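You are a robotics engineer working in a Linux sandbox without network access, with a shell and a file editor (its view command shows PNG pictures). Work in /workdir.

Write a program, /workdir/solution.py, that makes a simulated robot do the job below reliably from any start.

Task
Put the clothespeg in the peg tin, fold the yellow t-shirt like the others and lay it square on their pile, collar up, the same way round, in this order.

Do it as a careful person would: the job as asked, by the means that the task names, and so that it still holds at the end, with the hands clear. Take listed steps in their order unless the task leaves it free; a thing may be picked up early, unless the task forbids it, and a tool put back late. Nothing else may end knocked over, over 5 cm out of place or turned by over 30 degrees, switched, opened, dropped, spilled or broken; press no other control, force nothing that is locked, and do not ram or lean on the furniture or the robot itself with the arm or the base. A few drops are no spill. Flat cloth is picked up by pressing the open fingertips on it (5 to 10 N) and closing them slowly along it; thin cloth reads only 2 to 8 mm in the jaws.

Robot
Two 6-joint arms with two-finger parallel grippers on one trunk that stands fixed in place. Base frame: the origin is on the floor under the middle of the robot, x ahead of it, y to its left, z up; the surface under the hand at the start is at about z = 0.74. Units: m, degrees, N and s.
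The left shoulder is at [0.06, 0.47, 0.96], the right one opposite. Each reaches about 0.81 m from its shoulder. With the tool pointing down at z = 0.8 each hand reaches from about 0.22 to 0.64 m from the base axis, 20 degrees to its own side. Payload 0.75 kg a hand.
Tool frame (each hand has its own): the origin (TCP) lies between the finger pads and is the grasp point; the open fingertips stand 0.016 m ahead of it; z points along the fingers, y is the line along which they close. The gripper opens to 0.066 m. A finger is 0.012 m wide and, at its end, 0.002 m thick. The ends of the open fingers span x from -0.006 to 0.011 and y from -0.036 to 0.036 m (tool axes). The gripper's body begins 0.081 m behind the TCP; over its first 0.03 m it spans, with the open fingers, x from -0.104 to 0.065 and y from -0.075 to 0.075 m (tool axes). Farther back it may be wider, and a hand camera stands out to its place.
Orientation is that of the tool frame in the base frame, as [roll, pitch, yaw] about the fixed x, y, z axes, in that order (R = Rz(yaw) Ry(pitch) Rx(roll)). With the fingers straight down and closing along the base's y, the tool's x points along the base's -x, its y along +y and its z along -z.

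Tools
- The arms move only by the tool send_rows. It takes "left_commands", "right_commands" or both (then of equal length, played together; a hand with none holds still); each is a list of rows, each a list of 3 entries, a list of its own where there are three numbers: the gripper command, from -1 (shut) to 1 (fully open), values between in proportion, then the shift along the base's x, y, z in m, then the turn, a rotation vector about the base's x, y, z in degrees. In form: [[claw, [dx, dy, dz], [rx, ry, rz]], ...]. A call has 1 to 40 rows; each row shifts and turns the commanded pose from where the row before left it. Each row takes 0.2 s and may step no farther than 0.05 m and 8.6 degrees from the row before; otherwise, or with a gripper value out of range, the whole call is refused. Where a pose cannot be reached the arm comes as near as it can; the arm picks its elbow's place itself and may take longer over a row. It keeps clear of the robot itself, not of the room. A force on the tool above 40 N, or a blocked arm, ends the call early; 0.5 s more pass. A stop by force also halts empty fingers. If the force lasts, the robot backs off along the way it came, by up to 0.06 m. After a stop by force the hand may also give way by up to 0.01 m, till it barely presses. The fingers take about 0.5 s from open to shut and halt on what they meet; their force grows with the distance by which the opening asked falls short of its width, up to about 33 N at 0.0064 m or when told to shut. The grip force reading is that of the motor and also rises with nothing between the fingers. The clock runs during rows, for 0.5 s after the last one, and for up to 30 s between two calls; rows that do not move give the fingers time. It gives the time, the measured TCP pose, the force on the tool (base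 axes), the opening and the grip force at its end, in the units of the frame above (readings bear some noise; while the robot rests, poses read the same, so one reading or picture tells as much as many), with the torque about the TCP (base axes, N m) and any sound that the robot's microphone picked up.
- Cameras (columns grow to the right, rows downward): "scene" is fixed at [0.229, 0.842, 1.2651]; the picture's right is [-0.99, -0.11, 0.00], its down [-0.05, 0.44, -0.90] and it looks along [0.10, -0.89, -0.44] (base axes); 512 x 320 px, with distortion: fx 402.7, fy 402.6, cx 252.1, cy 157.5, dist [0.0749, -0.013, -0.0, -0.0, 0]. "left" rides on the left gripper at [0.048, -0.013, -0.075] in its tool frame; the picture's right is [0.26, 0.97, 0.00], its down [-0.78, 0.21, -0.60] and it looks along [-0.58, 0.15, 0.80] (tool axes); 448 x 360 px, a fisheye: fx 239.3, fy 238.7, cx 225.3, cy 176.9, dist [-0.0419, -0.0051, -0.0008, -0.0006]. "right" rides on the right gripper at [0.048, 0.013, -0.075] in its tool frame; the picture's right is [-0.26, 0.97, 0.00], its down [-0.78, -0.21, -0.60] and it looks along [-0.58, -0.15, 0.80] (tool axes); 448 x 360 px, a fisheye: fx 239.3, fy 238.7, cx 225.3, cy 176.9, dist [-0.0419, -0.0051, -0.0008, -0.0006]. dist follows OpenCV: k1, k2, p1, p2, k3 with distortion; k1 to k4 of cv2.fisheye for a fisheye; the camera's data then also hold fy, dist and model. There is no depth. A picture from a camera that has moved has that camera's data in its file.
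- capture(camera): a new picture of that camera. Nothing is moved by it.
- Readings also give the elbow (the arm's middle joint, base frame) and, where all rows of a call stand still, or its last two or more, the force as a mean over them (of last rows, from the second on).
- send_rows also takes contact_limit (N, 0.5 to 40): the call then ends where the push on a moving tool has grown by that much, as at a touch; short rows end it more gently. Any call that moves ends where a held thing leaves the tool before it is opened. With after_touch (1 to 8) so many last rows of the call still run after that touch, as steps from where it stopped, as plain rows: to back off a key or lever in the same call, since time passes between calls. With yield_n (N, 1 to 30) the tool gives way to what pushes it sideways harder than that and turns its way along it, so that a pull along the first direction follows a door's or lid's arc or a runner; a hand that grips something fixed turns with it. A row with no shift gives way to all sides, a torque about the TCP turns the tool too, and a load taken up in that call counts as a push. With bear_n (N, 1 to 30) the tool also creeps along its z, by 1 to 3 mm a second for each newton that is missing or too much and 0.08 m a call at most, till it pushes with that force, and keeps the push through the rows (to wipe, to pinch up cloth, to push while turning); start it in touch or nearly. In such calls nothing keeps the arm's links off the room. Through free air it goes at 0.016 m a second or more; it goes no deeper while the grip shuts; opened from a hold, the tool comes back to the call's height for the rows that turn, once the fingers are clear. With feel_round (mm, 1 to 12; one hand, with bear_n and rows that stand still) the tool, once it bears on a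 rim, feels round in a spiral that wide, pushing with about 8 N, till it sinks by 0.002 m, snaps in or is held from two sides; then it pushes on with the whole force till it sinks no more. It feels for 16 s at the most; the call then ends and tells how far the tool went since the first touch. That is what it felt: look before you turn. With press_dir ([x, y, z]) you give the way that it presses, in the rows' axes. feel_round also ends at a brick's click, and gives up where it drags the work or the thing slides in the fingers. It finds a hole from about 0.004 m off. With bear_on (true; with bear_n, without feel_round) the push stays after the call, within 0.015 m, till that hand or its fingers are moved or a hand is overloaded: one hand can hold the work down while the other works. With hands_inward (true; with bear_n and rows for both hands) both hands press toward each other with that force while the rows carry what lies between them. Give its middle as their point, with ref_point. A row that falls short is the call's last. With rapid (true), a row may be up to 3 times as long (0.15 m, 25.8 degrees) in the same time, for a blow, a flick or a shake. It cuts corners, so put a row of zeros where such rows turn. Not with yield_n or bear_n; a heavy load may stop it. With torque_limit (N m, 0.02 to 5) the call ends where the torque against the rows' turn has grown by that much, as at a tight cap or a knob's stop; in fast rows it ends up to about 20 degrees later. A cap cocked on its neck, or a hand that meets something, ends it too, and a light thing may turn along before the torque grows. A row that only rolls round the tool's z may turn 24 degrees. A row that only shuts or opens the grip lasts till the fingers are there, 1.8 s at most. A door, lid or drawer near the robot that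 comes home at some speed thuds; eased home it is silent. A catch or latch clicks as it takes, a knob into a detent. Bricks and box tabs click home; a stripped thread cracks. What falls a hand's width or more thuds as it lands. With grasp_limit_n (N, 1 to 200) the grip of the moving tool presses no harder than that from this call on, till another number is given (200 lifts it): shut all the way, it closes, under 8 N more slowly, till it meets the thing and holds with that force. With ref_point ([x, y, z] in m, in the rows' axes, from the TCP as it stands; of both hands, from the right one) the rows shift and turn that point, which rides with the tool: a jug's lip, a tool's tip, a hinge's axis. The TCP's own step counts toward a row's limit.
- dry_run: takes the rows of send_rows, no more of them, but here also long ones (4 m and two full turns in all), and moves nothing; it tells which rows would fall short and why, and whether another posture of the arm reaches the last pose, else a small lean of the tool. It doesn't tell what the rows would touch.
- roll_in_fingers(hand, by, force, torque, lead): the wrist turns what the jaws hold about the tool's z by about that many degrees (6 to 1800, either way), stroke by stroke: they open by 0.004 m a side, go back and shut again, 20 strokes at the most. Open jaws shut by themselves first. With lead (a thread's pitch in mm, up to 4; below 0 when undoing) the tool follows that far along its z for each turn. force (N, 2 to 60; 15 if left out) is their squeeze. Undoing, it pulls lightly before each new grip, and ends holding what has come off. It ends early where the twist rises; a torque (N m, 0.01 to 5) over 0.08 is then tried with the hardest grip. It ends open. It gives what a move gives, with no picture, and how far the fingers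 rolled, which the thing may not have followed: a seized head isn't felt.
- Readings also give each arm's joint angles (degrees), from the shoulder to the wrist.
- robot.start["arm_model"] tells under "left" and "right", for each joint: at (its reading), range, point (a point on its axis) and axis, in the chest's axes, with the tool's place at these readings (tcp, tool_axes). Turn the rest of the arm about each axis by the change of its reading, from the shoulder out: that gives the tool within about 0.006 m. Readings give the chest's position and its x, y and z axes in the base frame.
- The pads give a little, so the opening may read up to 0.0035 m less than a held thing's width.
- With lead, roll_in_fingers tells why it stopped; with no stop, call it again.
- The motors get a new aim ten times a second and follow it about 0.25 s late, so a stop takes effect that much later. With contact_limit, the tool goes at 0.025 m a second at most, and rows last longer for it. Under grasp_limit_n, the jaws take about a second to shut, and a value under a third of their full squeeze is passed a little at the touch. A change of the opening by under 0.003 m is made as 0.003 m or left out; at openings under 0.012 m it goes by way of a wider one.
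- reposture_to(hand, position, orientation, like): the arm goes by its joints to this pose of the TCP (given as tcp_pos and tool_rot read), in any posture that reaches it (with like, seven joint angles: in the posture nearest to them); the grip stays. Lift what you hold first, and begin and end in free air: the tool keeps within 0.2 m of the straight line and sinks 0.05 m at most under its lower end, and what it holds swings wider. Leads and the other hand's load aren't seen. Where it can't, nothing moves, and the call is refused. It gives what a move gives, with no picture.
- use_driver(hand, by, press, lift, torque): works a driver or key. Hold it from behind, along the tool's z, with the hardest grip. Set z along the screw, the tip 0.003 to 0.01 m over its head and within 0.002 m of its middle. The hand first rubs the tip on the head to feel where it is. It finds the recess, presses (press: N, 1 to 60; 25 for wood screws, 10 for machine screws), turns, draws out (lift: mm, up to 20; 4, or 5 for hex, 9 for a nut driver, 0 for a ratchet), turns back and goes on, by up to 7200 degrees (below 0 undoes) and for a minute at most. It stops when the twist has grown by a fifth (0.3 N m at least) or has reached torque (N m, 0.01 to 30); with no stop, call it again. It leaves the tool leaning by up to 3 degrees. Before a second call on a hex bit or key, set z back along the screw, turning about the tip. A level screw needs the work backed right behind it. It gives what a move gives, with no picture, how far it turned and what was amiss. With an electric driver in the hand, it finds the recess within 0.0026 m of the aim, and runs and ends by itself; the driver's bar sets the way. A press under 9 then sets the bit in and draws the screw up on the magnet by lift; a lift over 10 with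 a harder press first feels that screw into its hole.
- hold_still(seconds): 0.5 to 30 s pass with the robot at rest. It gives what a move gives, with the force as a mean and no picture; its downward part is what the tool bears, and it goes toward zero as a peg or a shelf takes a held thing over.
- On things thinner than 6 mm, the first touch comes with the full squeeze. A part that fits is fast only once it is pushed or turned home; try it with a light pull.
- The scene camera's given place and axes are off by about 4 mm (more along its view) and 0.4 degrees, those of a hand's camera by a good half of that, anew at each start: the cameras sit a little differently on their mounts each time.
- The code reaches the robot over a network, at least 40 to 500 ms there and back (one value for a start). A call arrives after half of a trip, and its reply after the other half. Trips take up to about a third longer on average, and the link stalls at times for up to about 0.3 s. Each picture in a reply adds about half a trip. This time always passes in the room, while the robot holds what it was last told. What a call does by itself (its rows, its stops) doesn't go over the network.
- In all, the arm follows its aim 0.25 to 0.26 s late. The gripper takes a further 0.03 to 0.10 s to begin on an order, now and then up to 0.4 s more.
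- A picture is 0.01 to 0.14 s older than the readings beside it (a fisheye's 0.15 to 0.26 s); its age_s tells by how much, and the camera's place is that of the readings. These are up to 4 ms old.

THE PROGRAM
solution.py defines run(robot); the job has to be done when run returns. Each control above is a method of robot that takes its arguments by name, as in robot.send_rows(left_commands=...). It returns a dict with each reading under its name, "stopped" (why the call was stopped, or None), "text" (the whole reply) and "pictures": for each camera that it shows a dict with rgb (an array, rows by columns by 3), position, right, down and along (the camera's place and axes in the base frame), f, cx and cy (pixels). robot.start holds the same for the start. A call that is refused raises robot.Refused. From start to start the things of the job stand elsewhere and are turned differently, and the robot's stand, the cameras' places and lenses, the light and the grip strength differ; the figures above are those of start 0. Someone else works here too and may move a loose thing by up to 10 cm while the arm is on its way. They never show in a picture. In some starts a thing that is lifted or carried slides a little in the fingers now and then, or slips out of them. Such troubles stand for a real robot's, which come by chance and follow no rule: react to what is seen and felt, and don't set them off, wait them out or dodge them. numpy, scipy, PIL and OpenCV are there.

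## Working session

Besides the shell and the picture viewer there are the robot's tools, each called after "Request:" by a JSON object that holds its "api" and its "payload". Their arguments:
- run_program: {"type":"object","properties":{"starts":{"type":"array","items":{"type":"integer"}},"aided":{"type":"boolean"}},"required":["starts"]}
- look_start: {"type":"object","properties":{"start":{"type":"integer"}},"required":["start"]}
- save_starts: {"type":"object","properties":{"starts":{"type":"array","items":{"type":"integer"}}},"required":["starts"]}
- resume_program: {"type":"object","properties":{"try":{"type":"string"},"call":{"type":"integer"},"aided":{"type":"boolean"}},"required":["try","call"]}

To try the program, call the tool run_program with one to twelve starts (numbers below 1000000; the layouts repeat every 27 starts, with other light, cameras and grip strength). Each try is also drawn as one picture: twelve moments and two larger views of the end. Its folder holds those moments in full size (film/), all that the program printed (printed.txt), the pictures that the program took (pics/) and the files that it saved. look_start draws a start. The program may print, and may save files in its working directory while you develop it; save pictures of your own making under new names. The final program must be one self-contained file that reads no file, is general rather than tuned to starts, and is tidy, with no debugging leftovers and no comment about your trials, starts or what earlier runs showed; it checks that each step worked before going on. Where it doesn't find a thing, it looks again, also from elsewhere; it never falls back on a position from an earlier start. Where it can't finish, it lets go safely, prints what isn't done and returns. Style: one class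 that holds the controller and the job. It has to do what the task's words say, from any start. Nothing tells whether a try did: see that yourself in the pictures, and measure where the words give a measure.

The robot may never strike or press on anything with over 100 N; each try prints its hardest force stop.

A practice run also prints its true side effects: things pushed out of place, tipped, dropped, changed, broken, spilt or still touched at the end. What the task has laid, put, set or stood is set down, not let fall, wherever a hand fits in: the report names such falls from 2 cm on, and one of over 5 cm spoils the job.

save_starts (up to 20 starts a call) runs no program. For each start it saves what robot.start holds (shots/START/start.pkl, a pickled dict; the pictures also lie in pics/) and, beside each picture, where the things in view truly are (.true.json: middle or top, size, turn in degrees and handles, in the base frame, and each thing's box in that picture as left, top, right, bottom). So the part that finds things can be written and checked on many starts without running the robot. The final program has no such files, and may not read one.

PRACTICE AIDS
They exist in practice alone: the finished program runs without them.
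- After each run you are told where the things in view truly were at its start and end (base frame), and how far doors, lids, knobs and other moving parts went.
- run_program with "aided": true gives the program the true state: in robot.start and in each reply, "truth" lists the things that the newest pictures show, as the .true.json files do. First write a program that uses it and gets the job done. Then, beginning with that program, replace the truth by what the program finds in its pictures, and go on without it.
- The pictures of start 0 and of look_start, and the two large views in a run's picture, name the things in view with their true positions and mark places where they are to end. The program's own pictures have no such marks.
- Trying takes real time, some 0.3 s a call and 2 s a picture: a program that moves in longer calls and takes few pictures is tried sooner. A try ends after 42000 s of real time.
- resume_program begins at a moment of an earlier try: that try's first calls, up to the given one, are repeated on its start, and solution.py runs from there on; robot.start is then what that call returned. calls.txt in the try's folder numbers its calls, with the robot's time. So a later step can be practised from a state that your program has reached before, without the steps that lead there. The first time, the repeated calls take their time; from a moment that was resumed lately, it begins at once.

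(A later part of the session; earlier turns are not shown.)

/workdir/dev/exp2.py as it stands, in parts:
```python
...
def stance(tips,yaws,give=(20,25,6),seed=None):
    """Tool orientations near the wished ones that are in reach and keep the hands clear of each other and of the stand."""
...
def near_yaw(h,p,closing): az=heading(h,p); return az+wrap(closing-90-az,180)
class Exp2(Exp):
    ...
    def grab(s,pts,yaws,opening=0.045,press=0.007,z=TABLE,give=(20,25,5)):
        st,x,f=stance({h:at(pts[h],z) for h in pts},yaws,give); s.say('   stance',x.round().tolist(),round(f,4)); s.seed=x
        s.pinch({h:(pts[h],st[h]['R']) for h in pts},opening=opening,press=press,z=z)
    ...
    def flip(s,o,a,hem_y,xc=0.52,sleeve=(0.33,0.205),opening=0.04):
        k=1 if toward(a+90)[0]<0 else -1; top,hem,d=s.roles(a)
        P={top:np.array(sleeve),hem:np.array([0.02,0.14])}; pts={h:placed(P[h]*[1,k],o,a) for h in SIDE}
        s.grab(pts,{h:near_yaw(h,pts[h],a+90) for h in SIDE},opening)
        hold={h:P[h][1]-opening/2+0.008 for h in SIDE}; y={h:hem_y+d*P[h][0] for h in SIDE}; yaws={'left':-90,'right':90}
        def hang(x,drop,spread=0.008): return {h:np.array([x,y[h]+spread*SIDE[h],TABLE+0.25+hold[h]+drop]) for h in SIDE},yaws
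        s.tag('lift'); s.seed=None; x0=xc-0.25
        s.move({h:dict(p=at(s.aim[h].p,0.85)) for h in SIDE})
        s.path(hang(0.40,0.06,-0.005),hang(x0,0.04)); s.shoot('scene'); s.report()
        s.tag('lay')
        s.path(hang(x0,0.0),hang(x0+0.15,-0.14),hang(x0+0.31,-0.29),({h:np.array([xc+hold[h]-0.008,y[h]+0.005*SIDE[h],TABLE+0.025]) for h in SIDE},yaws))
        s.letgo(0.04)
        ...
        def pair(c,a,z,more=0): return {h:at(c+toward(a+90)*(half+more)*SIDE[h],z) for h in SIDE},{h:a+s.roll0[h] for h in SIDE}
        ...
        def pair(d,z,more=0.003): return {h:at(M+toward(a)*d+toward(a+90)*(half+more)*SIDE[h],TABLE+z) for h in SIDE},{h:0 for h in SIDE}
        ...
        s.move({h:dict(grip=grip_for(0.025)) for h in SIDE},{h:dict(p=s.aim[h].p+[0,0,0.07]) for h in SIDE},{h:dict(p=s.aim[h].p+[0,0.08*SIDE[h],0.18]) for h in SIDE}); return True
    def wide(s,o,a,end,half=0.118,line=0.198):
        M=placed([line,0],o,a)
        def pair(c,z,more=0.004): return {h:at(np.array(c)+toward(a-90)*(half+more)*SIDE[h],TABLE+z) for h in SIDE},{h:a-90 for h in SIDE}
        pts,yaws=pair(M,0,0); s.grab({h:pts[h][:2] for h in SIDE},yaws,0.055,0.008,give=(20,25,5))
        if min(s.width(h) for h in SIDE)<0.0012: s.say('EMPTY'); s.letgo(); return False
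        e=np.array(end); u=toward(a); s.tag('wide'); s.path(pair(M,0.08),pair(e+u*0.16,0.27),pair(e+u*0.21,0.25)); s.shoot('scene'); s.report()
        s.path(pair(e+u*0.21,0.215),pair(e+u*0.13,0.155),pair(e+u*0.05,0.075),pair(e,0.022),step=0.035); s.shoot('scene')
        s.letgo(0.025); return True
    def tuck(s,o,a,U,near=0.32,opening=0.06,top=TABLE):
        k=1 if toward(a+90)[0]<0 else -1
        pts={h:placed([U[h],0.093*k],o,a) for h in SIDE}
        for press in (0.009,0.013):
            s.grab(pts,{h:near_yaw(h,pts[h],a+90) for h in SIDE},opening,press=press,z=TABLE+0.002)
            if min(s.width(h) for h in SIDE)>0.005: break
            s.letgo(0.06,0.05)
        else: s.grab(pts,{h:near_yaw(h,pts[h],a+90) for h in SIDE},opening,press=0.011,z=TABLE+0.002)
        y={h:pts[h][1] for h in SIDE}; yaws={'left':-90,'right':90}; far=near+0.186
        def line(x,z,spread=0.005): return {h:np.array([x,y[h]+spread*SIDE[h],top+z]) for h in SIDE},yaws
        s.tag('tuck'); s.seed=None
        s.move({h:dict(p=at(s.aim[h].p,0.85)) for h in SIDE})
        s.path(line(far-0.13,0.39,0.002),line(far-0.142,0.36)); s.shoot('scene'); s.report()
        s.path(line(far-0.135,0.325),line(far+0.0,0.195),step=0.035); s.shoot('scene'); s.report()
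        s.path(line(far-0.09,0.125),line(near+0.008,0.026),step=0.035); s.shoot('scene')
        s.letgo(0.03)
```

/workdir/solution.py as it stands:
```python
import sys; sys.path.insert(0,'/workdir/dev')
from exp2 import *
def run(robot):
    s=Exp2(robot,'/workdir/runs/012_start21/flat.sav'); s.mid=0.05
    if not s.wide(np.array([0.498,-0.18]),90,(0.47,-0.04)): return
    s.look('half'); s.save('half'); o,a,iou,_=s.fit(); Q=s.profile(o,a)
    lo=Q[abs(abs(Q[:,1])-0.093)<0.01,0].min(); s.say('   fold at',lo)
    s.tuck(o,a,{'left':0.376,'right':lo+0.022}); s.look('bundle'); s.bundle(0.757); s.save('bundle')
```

```bash
cd /workdir; cat dev/see.py dev/devjob.py dev/exp.py dev/view.py dev/show.sh dev/sheet.py
```

```text
from core import *

HALF_SHIRT = np.array([[0.407, 0], [0.42, 0.06], [0.379, 0.14], [0.305, 0.25], [0.225, 0.2], [0.24, 0.153], [0, 0.146]])
SHIRT = np.concatenate([HALF_SHIRT, HALF_SHIRT[:0:-1] * [1, -1]])


def colours(pic):
    """Sort a picture's pixels by their tint against the table's."""
    rgb = cv2.GaussianBlur(pic.rgb.astype(np.float32), (0, 0), 0.7) + 3
    warm, green = np.log(rgb[..., 0] / rgb[..., 2]), np.log(rgb[..., 1] / np.sqrt(rgb[..., 0] * rgb[..., 2]))
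    table = table_pixels(pic)
    table = table if table.sum() > 500 else np.ones_like(table)
    warm, green = warm - min(np.median(warm[table]), -0.2), green - np.clip(np.median(green[table]), -0.03, 0.05)
    light = rgb.max(2) / np.median(rgb.max(2)[table])
    red = (warm > 0.6) & (green < -0.22)
    core = (warm > 0.78) & (green > np.maximum(0.125, 0.11 * warm)) & (light > 0.3)
    yellow = ndimage.binary_dilation(core, iterations=3) & (warm > 0.66) & (green > 0.07)
    dark = (light < 0.62) & (abs(warm - 0.35) < 0.25) & (abs(green) < 0.1) | (light < 0.2)
    dark = ndimage.binary_dilation(ndimage.binary_opening(dark, iterations=2), iterations=3)
    return {"yellow": yellow, "red": red, "green": (green > 0.13) & (abs(warm - 0.35) < 0.25) & (light > 0.4),
            "table": (warm < 0.17) & (abs(green) < 0.08) & (light > 0.3),
            "pale": (warm > 0.28) & (warm < 1.2) & (abs(green - 0.04) < 0.11) & (light > 0.6) & ~yellow, "clear": ~dark}


def survey(pics, colour, z):
    """The share of the views that see this colour at each place of the map, and the views' weight there."""
    votes, weights = 0, 1e-9
    for pic in pics:
        if not hasattr(pic, "colours"):
            pic.colours = colours(pic)
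        sight = at(MAP, z) - pic.position
        distance = np.linalg.norm(sight, axis=-1)
        weight = (rectify(pic, pic.colours["clear"], z) > 0.99) * (sight @ pic.R[:, 2] > 0.3 * distance)
        weight = weight * (sight[..., 2] / distance)**6 * (0.4 / distance)**2
        votes, weights = votes + weight * rectify(pic, pic.colours[colour], z), weights + weight
    return votes / weights, weights


def largest(mask):
    labels, count = ndimage.label(mask)
    return labels == 1 + np.argmax(np.bincount(labels.ravel(), minlength=2)[1:])


def placed(points, origin, angle):
    return np.asarray(points) @ about(2, np.radians(angle))[:2, :2].T + origin


def painted(polygon):
    image = np.zeros(MAP_X.shape, np.uint8)
    cv2.fillPoly(image, [np.round((polygon - MAP[0, 0])[:, ::-1] / CELL * 16).astype(np.int32)], 1, shift=4)
    return image > 0


def shirt_mask(pics, z=TABLE + 0.006):
    share, _ = survey(pics, "yellow", z)
    return ndimage.binary_fill_holes(largest(ndimage.binary_opening((share > 0.5) & (MAP_X > 0.19) & (MAP_X < 0.85))))


def rim(mask):
    contour = max(cv2.findContours(mask.astype(np.uint8), cv2.RETR_EXTERNAL, cv2.CHAIN_APPROX_NONE)[0], key=len)[:, 0]
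    return MAP[contour[:, 1], contour[:, 0]]


def dense(polygon, step=0.006):
    return np.concatenate([np.linspace(a, b, max(1, int(np.linalg.norm(b - a) / step)), endpoint=False)
                           for a, b in zip(polygon, np.roll(polygon, -1, 0))])


def lookup(field, points):
    return ndimage.map_coordinates(field, np.moveaxis((points - MAP[0, 0]) / CELL, -1, 0), order=1, mode="nearest")


def depth_in(mask):
    return (ndimage.distance_transform_edt(mask) - ndimage.distance_transform_edt(~mask) - mask + 0.5) * CELL


def fit_shirt(mask):
    """Lay the flat shirt's outline on a silhouette; give its origin, angle and overlap."""
    depth, outline, middle, best = depth_in(mask), dense(SHIRT), MAP[mask].mean(0), None
    for angle in range(0, 360, 20):
        x = np.r_[middle - toward(angle) * 0.22, angle]
        for scale in (0.02, 0.005):
            x = least_squares(lambda x: lookup(depth, placed(outline, x[:2], x[2])), x, loss="cauchy", f_scale=scale,
                              x_scale=[0.01, 0.01, 3], diff_step=1e-3, max_nfev=15).x
        shape = painted(placed(SHIRT, x[:2], x[2]))
        score = (shape & mask).sum() / (shape | mask).sum() + np.mean(abs(lookup(depth, placed(outline, x[:2], x[2]))) < 0.008)
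        if best is None or score > best[0]:
            best = (score, x[:2], wrap(x[2]), (shape & mask).sum() / (shape | mask).sum())
    return best[1:]
import time, pickle, os
from core import *
class Link:
    """Logs every call."""
    def __init__(s,robot):
        s.r=robot; s.start=robot.start; s.Refused=robot.Refused; s.n=0; s.truth={}; s.f=open('log.txt','w'); s.note(robot.start); s.tag=''; s.job=None; s.last=robot.start
    def note(s,r):
        for t in r.get('truth',[]) or []: s.truth[t['name']]=t
    def say(s,*a): print(*a,file=s.f,flush=True)
    def send_rows(s,**kw):
        t=time.time(); L=s.last=s.r.send_rows(**kw); s.n+=1; s.note(L); hands=[h for h in SIDE if h+'_commands' in kw]
        line='#%d %s [%.1f s, %d rows, real %.0f] %s'%(s.n,s.tag,L['clock'],len(kw[hands[0]+'_commands']),time.time()-t,L['stopped'] or '')
        for h in hands:
            J=s.job; p,R=forward(h,np.radians(np.delete(L[h+'_joint angles'],2))+J.error[h][:6])
            line+=' | %s %s e%s lean %.0f F%s w%.1f'%(h[0],J.aim[h].p.round(3).tolist(),((p-J.aim[h].p)*1000).round().astype(int).tolist(),np.degrees(np.arccos(-R[2,2])),np.round(L[h+'_contact_force']).astype(int).tolist(),L[h+'_gripper_width']*1000)
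        extra=[l for l in L['text'].split('\n') if not l.startswith(('clock','left_','right_','chest','left joints','right joints'))]
        s.say(line.replace(', ',','),*extra); return L
    def capture(s,camera):
        r=s.r.capture(camera=camera); s.n+=1; s.note(r)
        pickle.dump(dict(cam=camera,tag=s.tag,pic=r['pictures'][camera],error=s.job.error if s.job else None,mount=s.job.mount if s.job else None,state={k:v for k,v in s.last.items() if k not in('pictures','text','arm_model')},truth=dict(s.truth)),open('cap%03d_%s_%s.pkl'%(s.n,camera,s.tag),'wb'))
        return r
    def __getattr__(s,k): return getattr(s.r,k)
def pinch_tool(hand,xy,closing,slack=40,z=TABLE):
    best=None; az=heading(hand,xy)
    for dev in np.arange(-slack,slack+1,10):
        yaw=az+wrap(closing+dev-90-az,180)
        for lean in range(0,46,3):
            R=tool(yaw,lean)
            if strain(hand,at(xy,z)-R[:,2]*FINGERTIP,R)<-0.003:
                if best is None or abs(dev)+0.7*lean<best[0]: best=(abs(dev)+0.7*lean,R)
                break
    if best is None: return within_reach(hand,at(xy,z+0.012),tool(az))[1]
    return best[1]
def grip_for(w): return w/0.033-1
class Dev(Base):
    def __init__(s,robot,saved=None):
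        s.L=Link(robot); Base.__init__(s,s.L); s.L.job=s; s.T=s.L.truth; s.say=s.L.say
        if saved:
            S=pickle.load(open(saved,'rb')); s.__dict__.update(S['job']); s.T.update(S['truth']); s.L.n=S['n']
    def save(s,name): pickle.dump(dict(job={k:v for k,v in s.__dict__.items() if k not in('L','robot','state','T','say')},truth=dict(s.T),n=s.L.n),open(name+'.sav','wb')); s.say('saved',name,'at call',s.L.n)
    def tag(s,t): s.L.tag=t
    def K(s):
        y=s.T['yellow t-shirt']; return np.array(y['own_corners']+[y['neck'],y['centre']])
    def report(s):
        y=s.T['yellow t-shirt']; s.say('   shirt',*[y[k] for k in('own_corners','neck','top_z','lies_open')])
    def calib(s):
        s.tag('cal'); pics=[s.adopt(n,d) for n,d in s.robot.start['pictures'].items()]
        for p,yaw,lean,az in (([0.36,0.2,1.08],-20,-15,-20),([0.46,0.3,1.02],-110,15,-50),([0.5,0.36,1.1],10,10,10),([0.42,0.18,1.0],50,-20,50),([0.33,0.25,1.12],-45,10,-45)):
            s.move({h:dict(p=np.array(p)*[1,k,1],R=tool(yaw*k,lean,az*k)) for h,k in SIDE.items()})
            pics+=[s.shoot(h) for h in SIDE]
        pics.append(s.shoot('scene'))
        s.say('calibrated',s.calibrate(pics),*[np.degrees(s.error[h][:6]).round(1) for h in SIDE])
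        for h in SIDE: s.aim[h].p,s.aim[h].R=forward(h,inverse(h,*s.command[h])+s.error[h][:6])
    def park(s,h): return {h:dict(p=[0.33,0.33*SIDE[h],1.02],R=tool(-20*SIDE[h]))}
    def stow_peg(s):
        s.tag('peg')
        for k in range(6):
            peg=s.T['clothespeg']; p=np.array(peg['centre'])
            h='right' if strain('right',at(p,0.76),tool(heading('right',p),10))<0 else 'left'; az=heading(h,p)
            R=tool(az+wrap(peg['yaw']-az,180))
            s.move({h:dict(p=at(p,0.87),R=R,grip=1),**s.park(OTHER[h])}); s.shoot(h)
            if np.linalg.norm(np.array(s.T['clothespeg']['centre'])-p)>0.005: continue
            s.move({h:dict(p=at(p,0.757))},{h:dict(grip=-1)})
            if h=='left':
                s.move({h:dict(p=at(p,0.84))},{h:dict(p=[0.35,-0.02,0.84],R=tool(0))},{h:dict(p=[0.35,-0.02,0.759])},{h:dict(grip=1)},{h:dict(p=[0.35,-0.02,0.87])}); s.shoot(h); continue
            t=s.T['wash tin']; c=np.array(t['top']); R2=within_reach(h,at(c,0.77),tool(wrap(t['yaw']-20,180)+20))[1]
            s.move({h:dict(p=at(p,0.88))},{h:dict(p=at(c,0.88),R=R2)}); s.shoot(h)
            s.move({h:dict(p=at(c,0.77))},{h:dict(grip=-0.2)},{h:dict(p=at(c,0.9))}); s.shoot(h)
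            if np.linalg.norm(np.array(s.T['clothespeg']['centre'])-c)<0.06: break
    def slide_tray(s,dy):
        s.tag('tray'); tr=s.T['washing tray']; a=wrap(tr['yaw']+90,180); g=np.array(tr['centre'][:2])-toward(a)*0.133; h='left'
        s.move({h:dict(p=at(g,0.88),R=tool(a-90),grip=0.2),**s.park('right')})
        s.move({h:dict(p=at(g,0.774))},{h:dict(grip=-1)},{h:dict(p=at(g+[0,dy],0.778))},{h:dict(grip=0.2)},{h:dict(p=at(g+[0,dy],0.94))}); s.shoot(h)
    def look(s,tag,mid,hands=tuple(SIDE),far=True):
        s.tag(tag)
        for p,yaw,lean in (([0.37,0.17,1.12],-25,0),([0.5,0.19,1.08],-30,10))[:1+far]:
            s.move({h:dict(p=[p[0],mid+p[1]*SIDE[h],p[2]],R=tool(yaw*SIDE[h],lean),grip=1) for h in hands})
            for h in hands: s.shoot(h)
        s.shoot('scene'); s.report()
    def pinch(s,goals,opening=0.06,press=0.007,z=TABLE,rows=3):
        tip=lambda h,d: at(goals[h][0],z+d)-goals[h][1][:,2]*FINGERTIP
        s.tag('hover'); s.move({h:dict(p=tip(h,0.11),R=goals[h][1],grip=grip_for(opening)) for h in goals},{h:dict(p=tip(h,0.045)) for h in goals})
        miss={h:np.clip(s.pose(h)[0]-tip(h,0.045),-0.015,0.015)*[1,1,0] for h in goals}
        s.tag('pinch'); s.move({h:dict(p=tip(h,0.002)-miss[h]) for h in goals},{h:dict(p=tip(h,0.002-press)-miss[h]) for h in goals},
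              {**{h:dict(p=tip(h,-0.001-press)-miss[h],grip=-1) for h in goals},'rows':rows,'gently':True})
    def release(s,hands,up=0.1,away=None):
        s.move({h:dict(grip=0.5) for h in hands},{h:dict(p=s.aim[h].p+[0,0,up]+(away[h] if away else 0)) for h in hands})
    def stretch(s,width,most):
        s.tag('stretch')
        while True:
            a,b=s.aim['left'].p,s.aim['right'].p; u=unit(a-b); c=(a+b)/2
            s.move({h:dict(p=c+u*SIDE[h]*width/2) for h in SIDE})
            pull=(np.array(s.state['right_contact_force'])-s.state['left_contact_force'])@u; gap=(s.pose('left')[0]-s.pose('right')[0])@u
            s.say('   gap %.3f of %.3f pull %.1f'%(gap,width,pull))
            if width-gap>0.016 or width>=most: return width
            width+=0.025
    def to_diag(s,mid):
        T=s.T; y=np.array(T['yellow t-shirt']['centre']); a=np.radians(T['washing tray']['yaw']+106); g=y+about(2,a)@[0.01,0.018,0]; h='left'
        s.tag('heap'); s.move({h:dict(p=at(g,0.95),R=tool(0),grip=1)})
        s.move({h:dict(p=at(g,0.83))},{h:dict(grip=-1)},{h:dict(p=at(g,1.2))},{h:dict(p=[0.42,mid-0.09,1.16],R=tool(-30))},{h:dict(p=[0.42,mid-0.08,1.10])},{h:dict(p=[0.50,mid+0.2,0.80])},{h:dict(grip=1)},{h:dict(p=[0.50,mid+0.2,0.92])})
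        s.look('strip1',mid,far=False)
        K=s.K(); i=int(np.argmax(np.linalg.norm(K[:2,:2]-K[4,:2],axis=1))); d=unit(K[5,:2]-K[i,:2]); p=K[i,:2]+d*0.018; h='right'
        s.pinch({h:(p,pinch_tool(h,p,bearing(d)+90))})
        s.tag('hang'); s.move({h:dict(p=at(p,0.85))},{h:dict(p=[0.42,mid+0.03,1.30],R=tool(45)),'left':dict(p=[0.3,0.42,1.05],R=tool(-60,25))})
        s.shoot('left'); s.shoot('scene'); s.report(); K=s.K(); length=s.pose(h)[0][2]-K[:5,2].min()
        s.tag('lay'); s.move({h:dict(p=[0.42,mid+0.06,TABLE+length-0.02])},{h:dict(p=[0.47,mid-0.22,TABLE+length-0.28])})
        s.look('strip2',mid,('left',),far=False)
        K=s.K(); j=int(np.argmax(K[:5,1])); d=unit(s.pose(h)[0][:2]-K[j,:2]); p=K[j,:2]+d*0.018; h='left'
        s.pinch({h:(p,pinch_tool(h,p,bearing(d)+90))})
        s.tag('spread'); s.move({h:dict(p=at(p,0.85))},{k:dict(p=[0.42,mid+0.2*SIDE[k],1.1],R=tool(-25*SIDE[k])) for k in SIDE})
        w=s.stretch(0.44,0.53)/2-0.01
        s.tag('lay'); s.move({k:dict(p=[0.33,mid+w*SIDE[k],1.04]) for k in SIDE},{k:dict(p=[0.62,mid+w*SIDE[k],0.795]) for k in SIDE}); s.release(SIDE)
        s.look('diag',mid); return i,j
from devjob import *
from see import *
class Exp(Dev):
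    def look(s,tag,mid=None,hands=tuple(SIDE),far=True):
        s.tag(tag); pics=[]; mid=s.mid if mid is None else mid
        for p,yaw,lean in (([0.37,0.17,1.12],-25,0),([0.52,0.19,1.08],-30,12))[:1+far]:
            s.move({h:dict(p=[p[0],mid+p[1]*SIDE[h],p[2]],R=tool(yaw*SIDE[h],lean),grip=1) for h in hands})
            pics+=[s.shoot(h) for h in hands]
        pics.append(s.shoot('scene'))
        if 'yellow t-shirt' in s.T: s.report()
        s.pics=pics; s.mask=shirt_mask(pics); return s.mask
    def fit(s):
        o,a,iou=fit_shirt(s.mask); red=(survey(s.pics,'red',0.745)[0]*s.mask>0.4).sum()
        s.say('   fit',o.round(3),round(a),'iou %.2f area %.3f red %d'%(iou,s.mask.sum()*CELL**2,red)); return o,a,iou,red>10
    def side_lay(s,S,H,cS,cH,way,hem_y,span=0.31):
        s.pinch({'left':(S,pinch_tool('left',S,cS,20)),'right':(H,pinch_tool('right',H,cH,20))},opening=0.045)
        x0=0.28 if way>0 else 0.70; y={'left':hem_y+span,'right':hem_y}; dz={'left':0,'right':-0.045}
        s.tag('lift'); s.move({h:dict(p=at(s.aim[h].p,0.85)) for h in SIDE},{h:dict(p=[0.45,y[h]-0.01*SIDE[h],1.24+dz[h]],R=tool(-70*SIDE[h])) for h in SIDE})
        w=s.stretch(span+0.01,span+0.03)-0.012; y['left']=hem_y+w; s.shoot('scene'); s.report()
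        s.tag('lay'); x1=x0+way*0.43; s.move({h:dict(p=[x0+way*0,y[h],1.22+dz[h]]) for h in SIDE},
            {h:dict(p=[x0+way*0.3,y[h],0.93+dz[h]]) for h in SIDE},{h:dict(p=[x1+way*dz[h],y[h],0.768]) for h in SIDE})
        s.release(SIDE)
    def fold(s,src,dst,closing,opening=0.045,z=TABLE,zend=0.772):
        s.pinch({h:(src[h],pinch_tool(h,src[h],closing,10)) for h in src},opening=opening,z=z)
        s.tag('fold'); legs=[]
        for t in (50,90,130,180):
            c,sn=np.cos(np.radians(t)),np.sin(np.radians(t))
            legs.append({h:dict(p=at(src[h]+(dst[h]-src[h])*(1-c)/2,zend+sn*(0.38*np.linalg.norm(dst[h]-src[h])+0.008))) for h in src})
        s.move(*legs); s.shoot('scene'); s.move({h:dict(grip=-0.2) for h in src},{h:dict(p=s.aim[h].p+[0,0,0.08]) for h in src})
    def side_folds(s,o,a,order=(-1,1),line=0.088):
        for k in order:
            P=np.array([[0.30,0.19*k],[0.02,0.135*k]]); Q=P*[1,-1]+[0,2*line*k]+np.array([[0,0.015*k],[0,0.012*k]])
            s.fold(dict(zip(SIDE,placed(P,o,a))),dict(zip(SIDE,placed(Q,o,a))),a+90); s.look('side'); s.save('side%d'%k)
    def hem_fold(s,a):
        P=MAP[s.mask]; u,v=toward(a),toward(a+90); lo,hi=np.percentile(P@u,[0.5,99.5]); c=np.mean(np.percentile(P@v,[5,95])); s.say('   strip',lo,hi,np.percentile(P@v,[1,5,95,99]))
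        src={h:u*(lo+0.022)+v*(c+0.062*SIDE[h]) for h in SIDE}
        s.pinch({h:(src[h],pinch_tool_lean(h,src[h],a)) for h in SIDE},opening=0.05,z=TABLE+0.003)
        s.tag('hem'); s.move({h:dict(p=at(src[h]+u*0.02,0.82)) for h in SIDE},{h:dict(p=at(src[h]+u*0.03,0.945)) for h in SIDE},{h:dict(p=at(src[h]+u*0.12,0.89)) for h in SIDE},{h:dict(p=at(src[h]+u*0.2,0.79)) for h in SIDE})
        s.shoot('scene'); s.move({h:dict(grip=-0.2) for h in src},{h:dict(p=s.aim[h].p+[0,0,0.08]) for h in src}); s.look('hem'); s.save('hem')
    def transfer(s,a):
        P=MAP[s.mask]; u,v=toward(a),toward(a+90); lo,hi=np.percentile(P@u,[0.5,99.5]); c=np.mean(np.percentile(P@v,[5,95])); s.say('   bundle',lo,hi,np.percentile(P@v,[1,5,95,99]))
        p=u*(lo+0.012)+v*c; h='right'; g=s.T['folded green t-shirt']; b=g['yaw']+90; C=np.array(g['centre'][:2]); L=hi-lo-0.015
        s.move(s.park('left')); s.pinch({h:(p,tool(a-90))},opening=0.06,z=TABLE+0.003)
        s.tag('carry'); s.move({h:dict(p=at(p+u*0.03,0.85))},{h:dict(p=at(p+u*0.1,1.06))}); s.shoot('scene')
        far=C+toward(b)*0.115; R=tool(b+90)
        s.move({h:dict(p=at(far,0.782+L+0.04),R=R)}); s.shoot('scene')
        s.move({h:dict(p=at(far,0.782+L))},{h:dict(p=at(far-toward(b)*L*0.6,0.782+L*0.55))},{h:dict(p=at(far-toward(b)*L,0.81))}); s.shoot('scene')
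        s.move({h:dict(grip=0.3)},{h:dict(p=s.aim[h].p+[0,0,0.1])},{h:dict(p=at(C+[0,0.0],1.05),R=tool(0),grip=1)}); s.tag('end'); s.shoot(h); s.shoot('scene'); s.report()
def pinch_tool_lean(h,p,a):
    return pinch_tool(h,p,a+90,20) if h=='left' else tool(a,25)
import sys,glob,pickle; sys.path.insert(0,'/workdir/dev')
from core import *; from montage import montage
def load(f):
    d=pickle.load(open(f,'rb')); b=Base.__new__(Base); b.error=d['error']; b.mount=d['mount']
    p=b.adopt(d['cam'],d['pic']); p.truth=d['truth']; p.tag=d['tag']; p.n=int(f.split('cap')[-1][:3]); p.state=d['state']; return p
def groups(run,pat='*'):
    out=[]
    for f in sorted(glob.glob(f'/workdir/runs/{run}/cap*_{pat}.pkl')):
        p=load(f)
        if out and out[-1][-1].tag==p.tag and p.n-out[-1][-1].n<=2: out[-1].append(p)
        else: out.append([p])
    return out
def grid(x=(0.18,0.82),y=(-0.56,0.56),res=0.002):
    X,Y=np.meshgrid(np.arange(x[1],x[0],-res),np.arange(y[1],y[0],-res),indexing='ij'); return np.stack([X,Y],-1)
def mosaic(pics,G,z=0.745):
    num=0; den=1e-9
    for p in pics:
        rgb=p.rgb.astype(np.float32); ok=ndimage.binary_erosion(cv2.GaussianBlur(rgb,(0,0),1).max(2)>0.45*np.percentile(rgb.max(2),75),iterations=3)
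        sat=(rgb.max(2)-rgb.min(2))/(rgb.max(2)+1); ok&=ndimage.binary_erosion((cv2.GaussianBlur(sat,(0,0),1)>0.15)|(rgb.max(2)>140),iterations=1)
        s=at(G,z)-p.position; r=np.linalg.norm(s,axis=-1)
        w=(rectify(p,ok,z,G)>0.99)*((s@p.R[:,2])/r>0.3)*(-s[...,2]/r)**10/r**4
        num=num+rectify(p,rgb,z,G)*w[...,None]; den=den+w
    return (num/den[...,None]).astype(np.uint8)[...,::-1].copy()
def px(G,p): r=G[0,0,0]-G[1,0,0]; return (int(round((G[0,0,1]-p[1])/r)),int(round((G[0,0,0]-p[0])/r)))
def marks(im,G,T):
    for x in np.arange(0.2,0.9,0.1):
        for y in np.arange(-0.6,0.7,0.1): cv2.circle(im,px(G,(x,y)),2 if abs(y)<0.01 or abs(x-0.5)<0.01 else 1,(255,255,255),-1)
    if T and 'yellow t-shirt' in T and 'own_corners' in T['yellow t-shirt']:
        s=T['yellow t-shirt']
        for k,p in enumerate(s['own_corners']+[s['neck']]): cv2.circle(im,px(G,p),2,(255,0,255),-1); cv2.putText(im,str(k),px(G,p),0,0.45,(0,0,0),1)
    return im
if __name__=='__main__':
    cols=int(sys.argv[1]); ims=[]; lab=[]; G=grid(*eval(sys.argv[4])) if len(sys.argv)>4 else grid()
    for run in sys.argv[2].split(','):
        gs=sorted([g for pat in sys.argv[3].split(',') for g in groups(run,pat)],key=lambda g:g[0].n)
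        for g in gs: ims.append(marks(mosaic(g,G),G,g[-1].truth)); lab.append(f"{run} {g[0].tag} {g[-1].n}")
    montage(ims,cols,'/workdir/dev/out/m.png',lab)
#!/bin/bash
# show.sh RUN mosaic_tags raw_tags [grid]
cd /workdir; python3 dev/view.py 3 $1 "$2" "${4:-(0.24,0.66),(-0.3,0.3),0.00125}"; cp dev/out/m.png dev/out/m1.png; python3 dev/sheet.py 3 $1 "$3"
python3 -c "
import cv2,numpy as np
a=cv2.imread('dev/out/m.png'); b=cv2.imread('dev/out/m1.png'); W=max(a.shape[1],b.shape[1]); pad=lambda x:np.pad(x,((0,0),(0,W-x.shape[1]),(0,0))); cv2.imwrite('dev/out/m.png',np.vstack([pad(a),pad(b)]))"
import sys,glob; sys.path.insert(0,'/workdir/dev')
from montage import *; from lib import *
def caps(run,pat='*'): return [pickle.load(open(f,'rb')) for f in sorted(glob.glob(f'/workdir/runs/{run}/cap*_{pat}.pkl'))]
if __name__=='__main__':
    cols=int(sys.argv[1]); ims=[]; lab=[]
    for run in sys.argv[2].split(','):
        for pat in sys.argv[3].split(','):
            for d in caps(run,pat): ims.append(d['pic']['rgb'][...,::-1]); lab.append(f"{run} {d['cam']} {d['tag']}")
    montage(ims,cols,'/workdir/dev/out/m.png',lab)
```

View /workdir/start0/pics/000_scene.png

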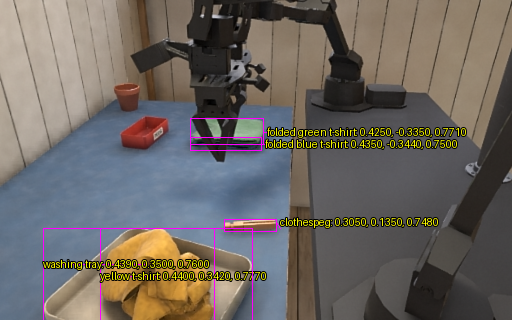

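```bash
cd /workdir; cat > dev/t.py <<'E'
from exp2 import *
np.set_printoptions(precision=3,suppress=True)
for half in (0.09,0.1,0.118):
  for give in ((20,25,5),(40,25,3)):
    st,x,f=stance({'left':at([0.498+half,0.018],TABLE),'right':at([0.498-half,0.018],TABLE)},{'left':0,'right':0},give); print(half,give,x.round(),round(f,4))
    st,x,f=stance({'left':at([0.498+half,0.018],TABLE),'right':at([0.498-half,0.018],TABLE)},{'left':-35,'right':50},give); print('   own',x.round(),round(f,4))
for yaws in ({'left':90,'right':90},{'left':-90,'right':-90},{'left':-90,'right':90}):
    print(yaws,*stance({'left':at([0.377,0.14],TABLE),'right':at([0.377,-0.02],TABLE)},yaws,(20,25,5))[1:])
    for x,z in ((0.37,0.39),(0.5,0.19),(0.33,0.026)):
        print('    ',*stance({'left':at([x,0.14],TABLE+z),'right':at([x,-0.02],TABLE+z)},yaws,(25,25,20))[1:])
E
python3 dev/t.py
```

```text
0.09 (20, 25, 5) [  0.  42. -11. -11.  41.   1.] 0.0006
   own [ 0. 32. -2.  1. 16. -0.] 0.0002
0.09 (40, 25, 3) [  0.  42. -10. -33.  30.  -0.] 0.0014
   own [ 0. 33. -1.  8. 16. -0.] 0.0002
0.1 (20, 25, 5) [  0.  44. -14. -15.  31.   0.] 0.0009
   own [ 0. 36. -1.  2. 12. -0.] 0.0002
0.1 (40, 25, 3) [  0.  44. -13. -31.  26.  -0.] 0.002
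   own [ 0. 36. -1.  7. 12. -0.] 0.0001
0.118 (20, 25, 5) [  2.  43. -22.  -8.  12.   1.] 0.0017
   own [ 0. 43. -1.  1.  6.  0.] 0.0004
0.118 (40, 25, 3) [ 15.  42. -19. -22.  -1.  -0.] 0.0032
   own [ 0. 43. -0.  5.  6. -0.] 0.0004
{'left': 90, 'right': 90} [ 0.006 -2.549  0.001  0.011  8.277  0.001] 4.0595329127455365e-05
     [ 0.    -1.149 -0.689  0.    21.68  -9.364] 4.3579156254300484e-05
     [ 0.     0.     0.     0.    15.089 -9.856] 2.4137438474955593e-05
     [ 0.01  -2.528  0.017  0.02   8.283  0.011] 4.065207287616904e-05
{'left': -90, 'right': -90} [ 0.011  8.277  0.001  0.006 -2.549  0.001] 4.0595329127524754e-05
     [  0.      1.153   0.742   0.    -21.723   9.312] 2.0539543241879406e-05
     [  0.024   1.856  -0.027   0.018 -15.329   9.619] 2.58643972463864e-05
     [ 0.02   8.283  0.011  0.01  -2.528  0.017] 4.065207287616904e-05
{'left': -90, 'right': 90} [  0.216 -16.118   0.036   0.215 -16.02   -0.023] 0.053391170776456054
     [ 1.715  6.994 -1.851  1.622 22.594 -8.018] 1.5174763866806357e-05
     [  5.551   8.244  -5.789   5.326  14.255 -10.69 ] 2.004965091658914e-05
     [ -1.144 -27.4   -36.475  -2.947 -28.178 -26.661] 0.005195334981944709
```

```bash
cd /workdir; python3 - <<'E'
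import re
s=open('dev/exp2.py').read()
s=s.replace("def wide(s,o,a,end,half=0.118,line=0.198):","def wide(s,o,a,end,half=0.1,line=0.198,yaws={'left':-30,'right':35}):")
s=s.replace("for h in SIDE},{h:a-90 for h in SIDE}\n        pts,yaws=pair(M,0,0); s.grab({h:pts[h][:2] for h in SIDE},yaws,0.055,0.008,give=(20,25,5))","for h in SIDE},yaws\n        pts,_=pair(M,0,0); s.grab({h:pts[h][:2] for h in SIDE},yaws,0.05,0.008,give=(20,25,5))")
i=s.index("    def tuck(")
t=s[i:].replace("{h:near_yaw(h,pts[h],a+90) for h in SIDE}","{h:a for h in SIDE}").replace("yaws={'left':-90,'right':90}","yaws={'left':90,'right':90}")
open('dev/exp2.py','w').write(s[:i]+t)
E
sed -i 's/(0.47,-0.04)/(0.46,-0.02)/' solution.py; tail -28 dev/exp2.py | head -12; cat runs/012_start21/log.txt | tail -30 | cut -c1-220
```

```text
        if min(s.width(h) for h in SIDE)<0.0012: s.say('EMPTY'); s.letgo(); return False
        for part in way:
            s.tag('halve'); s.path(*[pair(*p) for p in part],step=0.035); s.shoot('scene'); s.report()
        s.move({h:dict(grip=grip_for(0.025)) for h in SIDE},{h:dict(p=s.aim[h].p+[0,0,0.07]) for h in SIDE},{h:dict(p=s.aim[h].p+[0,0.08*SIDE[h],0.18]) for h in SIDE}); return True
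    def wide(s,o,a,end,half=0.1,line=0.198,yaws={'left':-30,'right':35}):
        M=placed([line,0],o,a)
        def pair(c,z,more=0.004): return {h:at(np.array(c)+toward(a-90)*(half+more)*SIDE[h],TABLE+z) for h in SIDE},yaws
        pts,_=pair(M,0,0); s.grab({h:pts[h][:2] for h in SIDE},yaws,0.05,0.008,give=(20,25,5))
        if min(s.width(h) for h in SIDE)<0.0012: s.say('EMPTY'); s.letgo(); return False
        e=np.array(end); u=toward(a); s.tag('wide'); s.path(pair(M,0.08),pair(e+u*0.16,0.27),pair(e+u*0.21,0.25)); s.shoot('scene'); s.report()
        s.path(pair(e+u*0.21,0.215),pair(e+u*0.13,0.155),pair(e+u*0.05,0.075),pair(e,0.022),step=0.035); s.shoot('scene')
        s.letgo(0.025); return True
   stance [0.0, 0.0, 0.0, 0.0, 0.0, 0.0] 0.0
#60 hover [123.2 s,12 rows,real 7]  | l [0.445,0.257,0.801] e[1,1,3] lean 1 F[1,0,1] w40.0 | r [0.394,-0.056,0.801] e[2,-2,5] lean 1 F[0,1,2] w39.8
#61 pinch [125.2 s,5 rows,real 40]  | l [0.444,0.255,0.748] e[5,0,10] lean 1 F[-2,2,12] w5.6 | r [0.392,-0.054,0.748] e[5,-2,11] lean 1 F[-2,-4,11] w5.0
#62 lift [127.2 s,3 rows,real 68]  | l [0.444,0.255,0.85] e[-5,5,-12] lean 4 F[0,1,-2] w2.0 | r [0.392,-0.054,0.85] e[-1,-6,-14] lean 3 F[0,-1,-3] w2.2
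#63 lift [130.6 s,12 rows,real 90]  | l [0.269,0.171,1.239] e[7,-8,-3] lean 9 F[4,-5,5] w2.0 | r [0.27,-0.158,1.174] e[7,7,-1] lean 2 F[3,5,3] w2.2
   shirt [[0.244, -0.193, 0.855], [0.277, -0.151, 1.168], [0.261, 0.146, 1.205], [0.202, 0.112, 0.777]] [0.308, 0.167, 1.003] 1.227 0.2
#65 lay [135.2 s,15 rows,real 93]  | l [0.697,0.17,0.778] e[-7,1,-11] lean 34 F[-8,4,1] w1.7 | r [0.636,-0.158,0.78] e[-4,0,-3] lean 17 F[-6,-2,1] w2.2
#66 lay [137.3 s,3 rows,real 32]  | l [0.697,0.17,0.858] e[-7,2,-31] lean 33 F[0,0,-3] w39.8 | r [0.636,-0.158,0.86] e[-6,0,-25] lean 16 F[0,0,-2] w40.3
#67 flat [140.2 s,10 rows,real 8]  | l [0.37,0.2,1.12] e[6,-3,-11] lean 1 F[0,0,-2] w65.8 | r [0.37,-0.14,1.12] e[5,5,-10] lean 2 F[0,0,-2] w66.1
#70 flat [143.1 s,4 rows,real 5]  | l [0.52,0.22,1.08] e[0,0,-5] lean 11 F[-6,3,-3] w65.8 | r [0.52,-0.16,1.08] e[1,0,-2] lean 13 F[-7,-5,-4] w66.1
   shirt [[0.345, -0.187, 0.75], [0.645, -0.17, 0.765], [0.675, 0.15, 0.761], [0.272, 0.136, 0.742]] [0.515, 0.228, 0.742] 0.767 0.9
saved flat at call 73
   fit [ 0.498 -0.18 ] 90 iou 0.92 area 0.135 red 200
   stance [0.0, 0.0, 0.0, 0.0, 0.0, 0.0] 0.0
#74 hover [148.4 s,10 rows,real 7]  | l [0.407,0.203,0.801] e[3,1,3] lean 1 F[1,0,2] w49.8 | r [0.405,-0.16,0.801] e[2,-1,5] lean 2 F[1,2,2] w50.1
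#75 pinch [150.9 s,5 rows,real 31]  | l [0.405,0.202,0.747] e[7,-1,11] lean 1 F[-1,2,13] w7.3 | r [0.403,-0.159,0.747] e[5,-1,12] lean 1 F[0,-1,12] w8.1
#76 lift [153.0 s,3 rows,real 36]  | l [0.405,0.202,0.85] e[-4,6,-13] lean 3 F[1,0,-3] w2.8 | r [0.403,-0.159,0.85] e[-4,-5,-9] lean 3 F[0,1,-2] w3.4
#77 lift [155.7 s,8 rows,real 44]  | l [0.339,0.2,1.116] e[6,-3,-6] lean 2 F[4,-4,2] w2.8 | r [0.339,-0.177,1.116] e[7,4,-3] lean 2 F[5,4,3] w3.4
   shirt [[0.33, -0.198, 1.044], [0.356, -0.199, 0.86], [0.352, 0.124, 0.766], [0.314, 0.141, 0.972]] [0.348, 0.221, 1.005] 1.107 0.15
#79 drape [159.0 s,9 rows,real 44]  | l [0.516,0.2,0.916] e[-3,0,-4] lean 2 F[-6,3,-1] w2.8 | r [0.516,-0.177,0.916] e[-3,0,-3] lean 3 F[-6,-4,-2] w3.4
   shirt [[0.495, -0.2, 0.844], [0.431, -0.196, 0.742], [0.367, 0.115, 0.747], [0.48, 0.139, 0.777]] [0.509, 0.224, 0.81] 0.91 0.4
#81 drape [162.1 s,8 rows,real 51]  | l [0.338,0.2,0.772] e[3,1,4] lean 1 F[1,0,1] w2.8 | r [0.338,-0.177,0.772] e[2,-1,5] lean 2 F[1,0,1] w3.4
#83 drape [164.4 s,3 rows,real 26]  | l [0.338,0.2,0.852] e[-2,6,-8] lean 3 F[0,0,-2] w30.0 | r [0.338,-0.177,0.852] e[-3,-5,-8] lean 3 F[0,1,-2] w30.2
#84 strip [166.8 s,8 rows,real 5]  | l [0.37,0.2,1.12] e[-1,-1,-2] lean 1 F[-4,4,-3] w65.8 | r [0.37,-0.14,1.12] e[5,0,-1] lean 1 F[-6,-6,-4] w66.1
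#87 strip [169.9 s,4 rows,real 5]  | l [0.52,0.22,1.08] e[1,0,-4] lean 11 F[-5,2,-2] w65.8 | r [0.52,-0.16,1.08] e[2,2,-2] lean 14 F[-8,-4,-4] w66.1
   shirt [[0.374, -0.205, 0.742], [0.422, -0.195, 0.742], [0.36, 0.114, 0.747], [0.456, 0.141, 0.746]] [0.429, 0.226, 0.742] 0.774 0.47
saved strip at call 90
   strip 90 -0.20216946647680759 0.22925230752696654 -0.48811015509297495 -0.33189914031619033
   profile [-0.011  0.42 ] [(0.02, np.float64(-0.085), np.float64(0.087)), (0.1, np.float64(-0.077), np.float64(0.083)), (0.19, np.float64(-0.078), np.float64(0.078)), (0.28, np.float64(-0.075), np.float64(0.073)), (0.34
```

Request:
{"api": "resume_program", "payload": {"try": "012_start21", "call": 73, "aided": true}}

```text
start 21: the program ran to its end; ended at 198 s after 32 calls; force stops 0; side effects: none; picture: runs/016_start21/film.png
truly, at the start (base frame, m): clothespeg middle [0.498, 0.077, 0.748], turned 50.0 degrees; wash tin top [0.675, -0.385, 0.744], turned -129.0 degrees; yellow t-shirt middle [0.453, 0.358, 0.777], its own corners (two of the hem, then the upper outer ends) [[0.438, 0.338, 0.745], [0.445, 0.389, 0.746], [0.416, 0.441, 0.745], [0.505, 0.313, 0.745]], the middle of its top edge [0.449, 0.384, 0.813], 18% lying open; washing tray middle [0.449, 0.366, 0.76], turned -89.0 degrees; folded green t-shirt middle [0.424, -0.405, 0.771], turned -94.0 degrees; folded blue t-shirt middle [0.434, -0.417, 0.75], turned -96.0 degrees
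truly, at the end (base frame, m): clothespeg middle [0.672, -0.39, 0.752], turned -129.0 degrees; wash tin top [0.675, -0.385, 0.744], turned -129.0 degrees; yellow t-shirt middle [0.408, 0.033, 0.754], its own corners (two of the hem, then the upper outer ends) [[0.465, -0.006, 0.751], [0.448, 0.062, 0.746], [0.406, 0.061, 0.741], [0.406, 0.087, 0.751]], the middle of its top edge [0.403, 0.173, 0.742], 36% lying open; washing tray middle [0.451, 0.486, 0.76], turned -92.0 degrees; folded green t-shirt middle [0.424, -0.405, 0.771], turned -94.0 degrees; peg tin middle [0.675, -0.385, 0.762], turned -129.0 degrees; folded blue t-shirt middle [0.434, -0.417, 0.75], turned -96.0 degrees
```

```bash
cd /workdir; cut -c1-230 runs/016_start21/log.txt; dev/show.sh 016_start21 half,bundle wide,tuck "(0.18,0.76),(-0.2,0.32),0.00125"
```

```text
   stance [0.0, 36.0, -2.0, 1.0, 17.0, -0.0] 0.0002
#74 hover [147.2 s,9 rows,real 6]  | l [0.59,0.023,0.798] e[0,2,-5] lean 36 F[1,-1,1] w49.8 | r [0.394,0.015,0.8] e[0,0,4] lean 18 F[1,1,2] w50.1
#75 pinch [149.7 s,5 rows,real 43]  | l [0.587,0.023,0.744] e[11,0,17] lean 39 F[-4,4,12] w5.6 | r [0.392,0.013,0.746] e[5,2,15] lean 19 F[-3,-6,11] w5.0
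#76 wide [153.2 s,9 rows,real 84]  | l [0.562,0.191,1.006] e[1,-2,-6] lean 9 F[-1,0,1] w3.1 | r [0.349,0.18,1.001] e[8,-2,-10] lean 48 F[-3,-10,-3] w5.0
   shirt [[0.326, 0.14, 0.786], [0.565, 0.15, 0.786], [0.608, 0.21, 0.824], [0.358, 0.179, 0.826]] [0.47, 0.217, 0.784] 1.0 0.14
#78 wide [157.5 s,12 rows,real 89]  | l [0.557,-0.014,0.775] e[-4,2,-8] lean 32 F[-6,5,2] w3.1 | r [0.355,-0.02,0.778] e[-1,-3,-9] lean 3 F[3,6,-1] w4.8
#80 wide [160.1 s,3 rows,real 54]  | l [0.557,-0.014,0.855] e[-6,3,-30] lean 30 F[0,-1,-2] w25.2 | r [0.355,-0.02,0.858] e[-2,-6,-17] lean 3 F[0,0,-3] w24.6
#81 half [162.8 s,9 rows,real 19]  | l [0.37,0.22,1.12] e[5,-4,-11] lean 1 F[0,0,-2] w65.8 | r [0.37,-0.12,1.12] e[1,2,-1] lean 1 F[-5,-6,-4] w65.5
#84 half [165.8 s,4 rows,real 4]  | l [0.52,0.24,1.08] e[1,0,-4] lean 11 F[-6,3,-3] w65.8 | r [0.52,-0.14,1.08] e[1,-1,-3] lean 17 F[-6,-4,-4] w65.5
   shirt [[0.292, 0.114, 0.742], [0.56, 0.117, 0.741], [0.609, 0.129, 0.77], [0.328, 0.095, 0.746]] [0.469, 0.179, 0.742] 0.783 0.45
saved half at call 87
   fit [ 0.473 -0.232] 92 iou 0.47 area 0.067 red 201
   profile [0.186 0.418] [(0.19, np.float64(-0.053), np.float64(0.151)), (0.28, np.float64(-0.16), np.float64(0.172)), (0.34, np.float64(-0.166), np.float64(0.178)), (0.38, np.float64(-0.103), np.float64(0.129))]
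   fold at 0.1870365542182988
   stance [0.0, -2.0, 0.0, 0.0, 6.0, 0.0] 0.0
#88 hover [172.6 s,17 rows,real 11]  | l [0.368,0.141,0.803] e[3,1,4] lean 1 F[0,1,2] w59.9 | r [0.374,-0.028,0.803] e[3,-3,3] lean 7 F[1,0,2] w59.6
#89 pinch [175.1 s,5 rows,real 62]  | l [0.363,0.143,0.748] e[9,-3,11] lean 3 F[1,0,12] w6.4 | r [0.369,-0.028,0.748] e[4,3,15] lean 8 F[-1,-2,12] w7.3
#90 tuck [176.6 s,3 rows,real 54]  | l [0.363,0.143,0.85] e[-1,6,-14] lean 1 F[0,0,-2] w3.4 | r [0.369,-0.028,0.85] e[-2,-6,-18] lean 6 F[0,1,-1] w7.3
#91 tuck [179.7 s,8 rows,real 80]  | l [0.364,0.146,1.116] e[8,-3,-8] lean 2 F[4,-3,2] w3.4 | r [0.362,-0.035,1.115] e[5,2,-2] lean 14 F[-1,-1,-1] w7.0
   shirt [[0.331, 0.0, 0.949], [0.375, 0.046, 0.847], [0.417, 0.065, 0.785], [0.345, 0.076, 0.985]] [0.388, 0.166, 1.02] 1.123 0.13
#93 tuck [183.2 s,8 rows,real 65]  | l [0.506,0.146,0.951] e[-1,-1,-6] lean 2 F[-7,5,-2] w3.4 | r [0.503,-0.035,0.95] e[0,0,-4] lean 16 F[-8,-7,-2] w7.0
   shirt [[0.478, 0.003, 0.779], [0.462, 0.066, 0.759], [0.413, 0.063, 0.742], [0.484, 0.08, 0.821]] [0.521, 0.171, 0.859] 0.955 0.16
#95 tuck [186.5 s,8 rows,real 70]  | l [0.328,0.146,0.782] e[2,1,-1] lean 0 F[2,-1,-1] w3.4 | r [0.328,-0.032,0.782] e[0,-3,-7] lean 3 F[4,5,-2] w7.0
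#97 tuck [189.1 s,3 rows,real 83]  | l [0.328,0.146,0.862] e[-2,5,-11] lean 1 F[0,0,-2] w30.2 | r [0.328,-0.032,0.862] e[-3,-5,-14] lean 3 F[1,-1,-4] w30.2
#98 bundle [192.8 s,14 rows,real 21]  | l [0.37,0.22,1.12] e[2,-2,-3] lean 1 F[-4,3,-3] w66.1 | r [0.37,-0.12,1.12] e[2,3,0] lean 1 F[-4,-5,-4] w66.1
#101 bundle [195.9 s,4 rows,real 4]  | l [0.52,0.24,1.08] e[1,-1,-5] lean 11 F[-6,3,-3] w66.1 | r [0.52,-0.14,1.08] e[1,1,-3] lean 17 F[-7,-5,-4] w66.1
   shirt [[0.465, -0.006, 0.751], [0.448, 0.062, 0.746], [0.406, 0.061, 0.741], [0.406, 0.087, 0.751]] [0.403, 0.173, 0.742] 0.784 0.36
   bundle [ 0.292    -0.069156] [0.504 0.18 ] [0.212    0.249156] 0.051808
saved bundle at call 104
```

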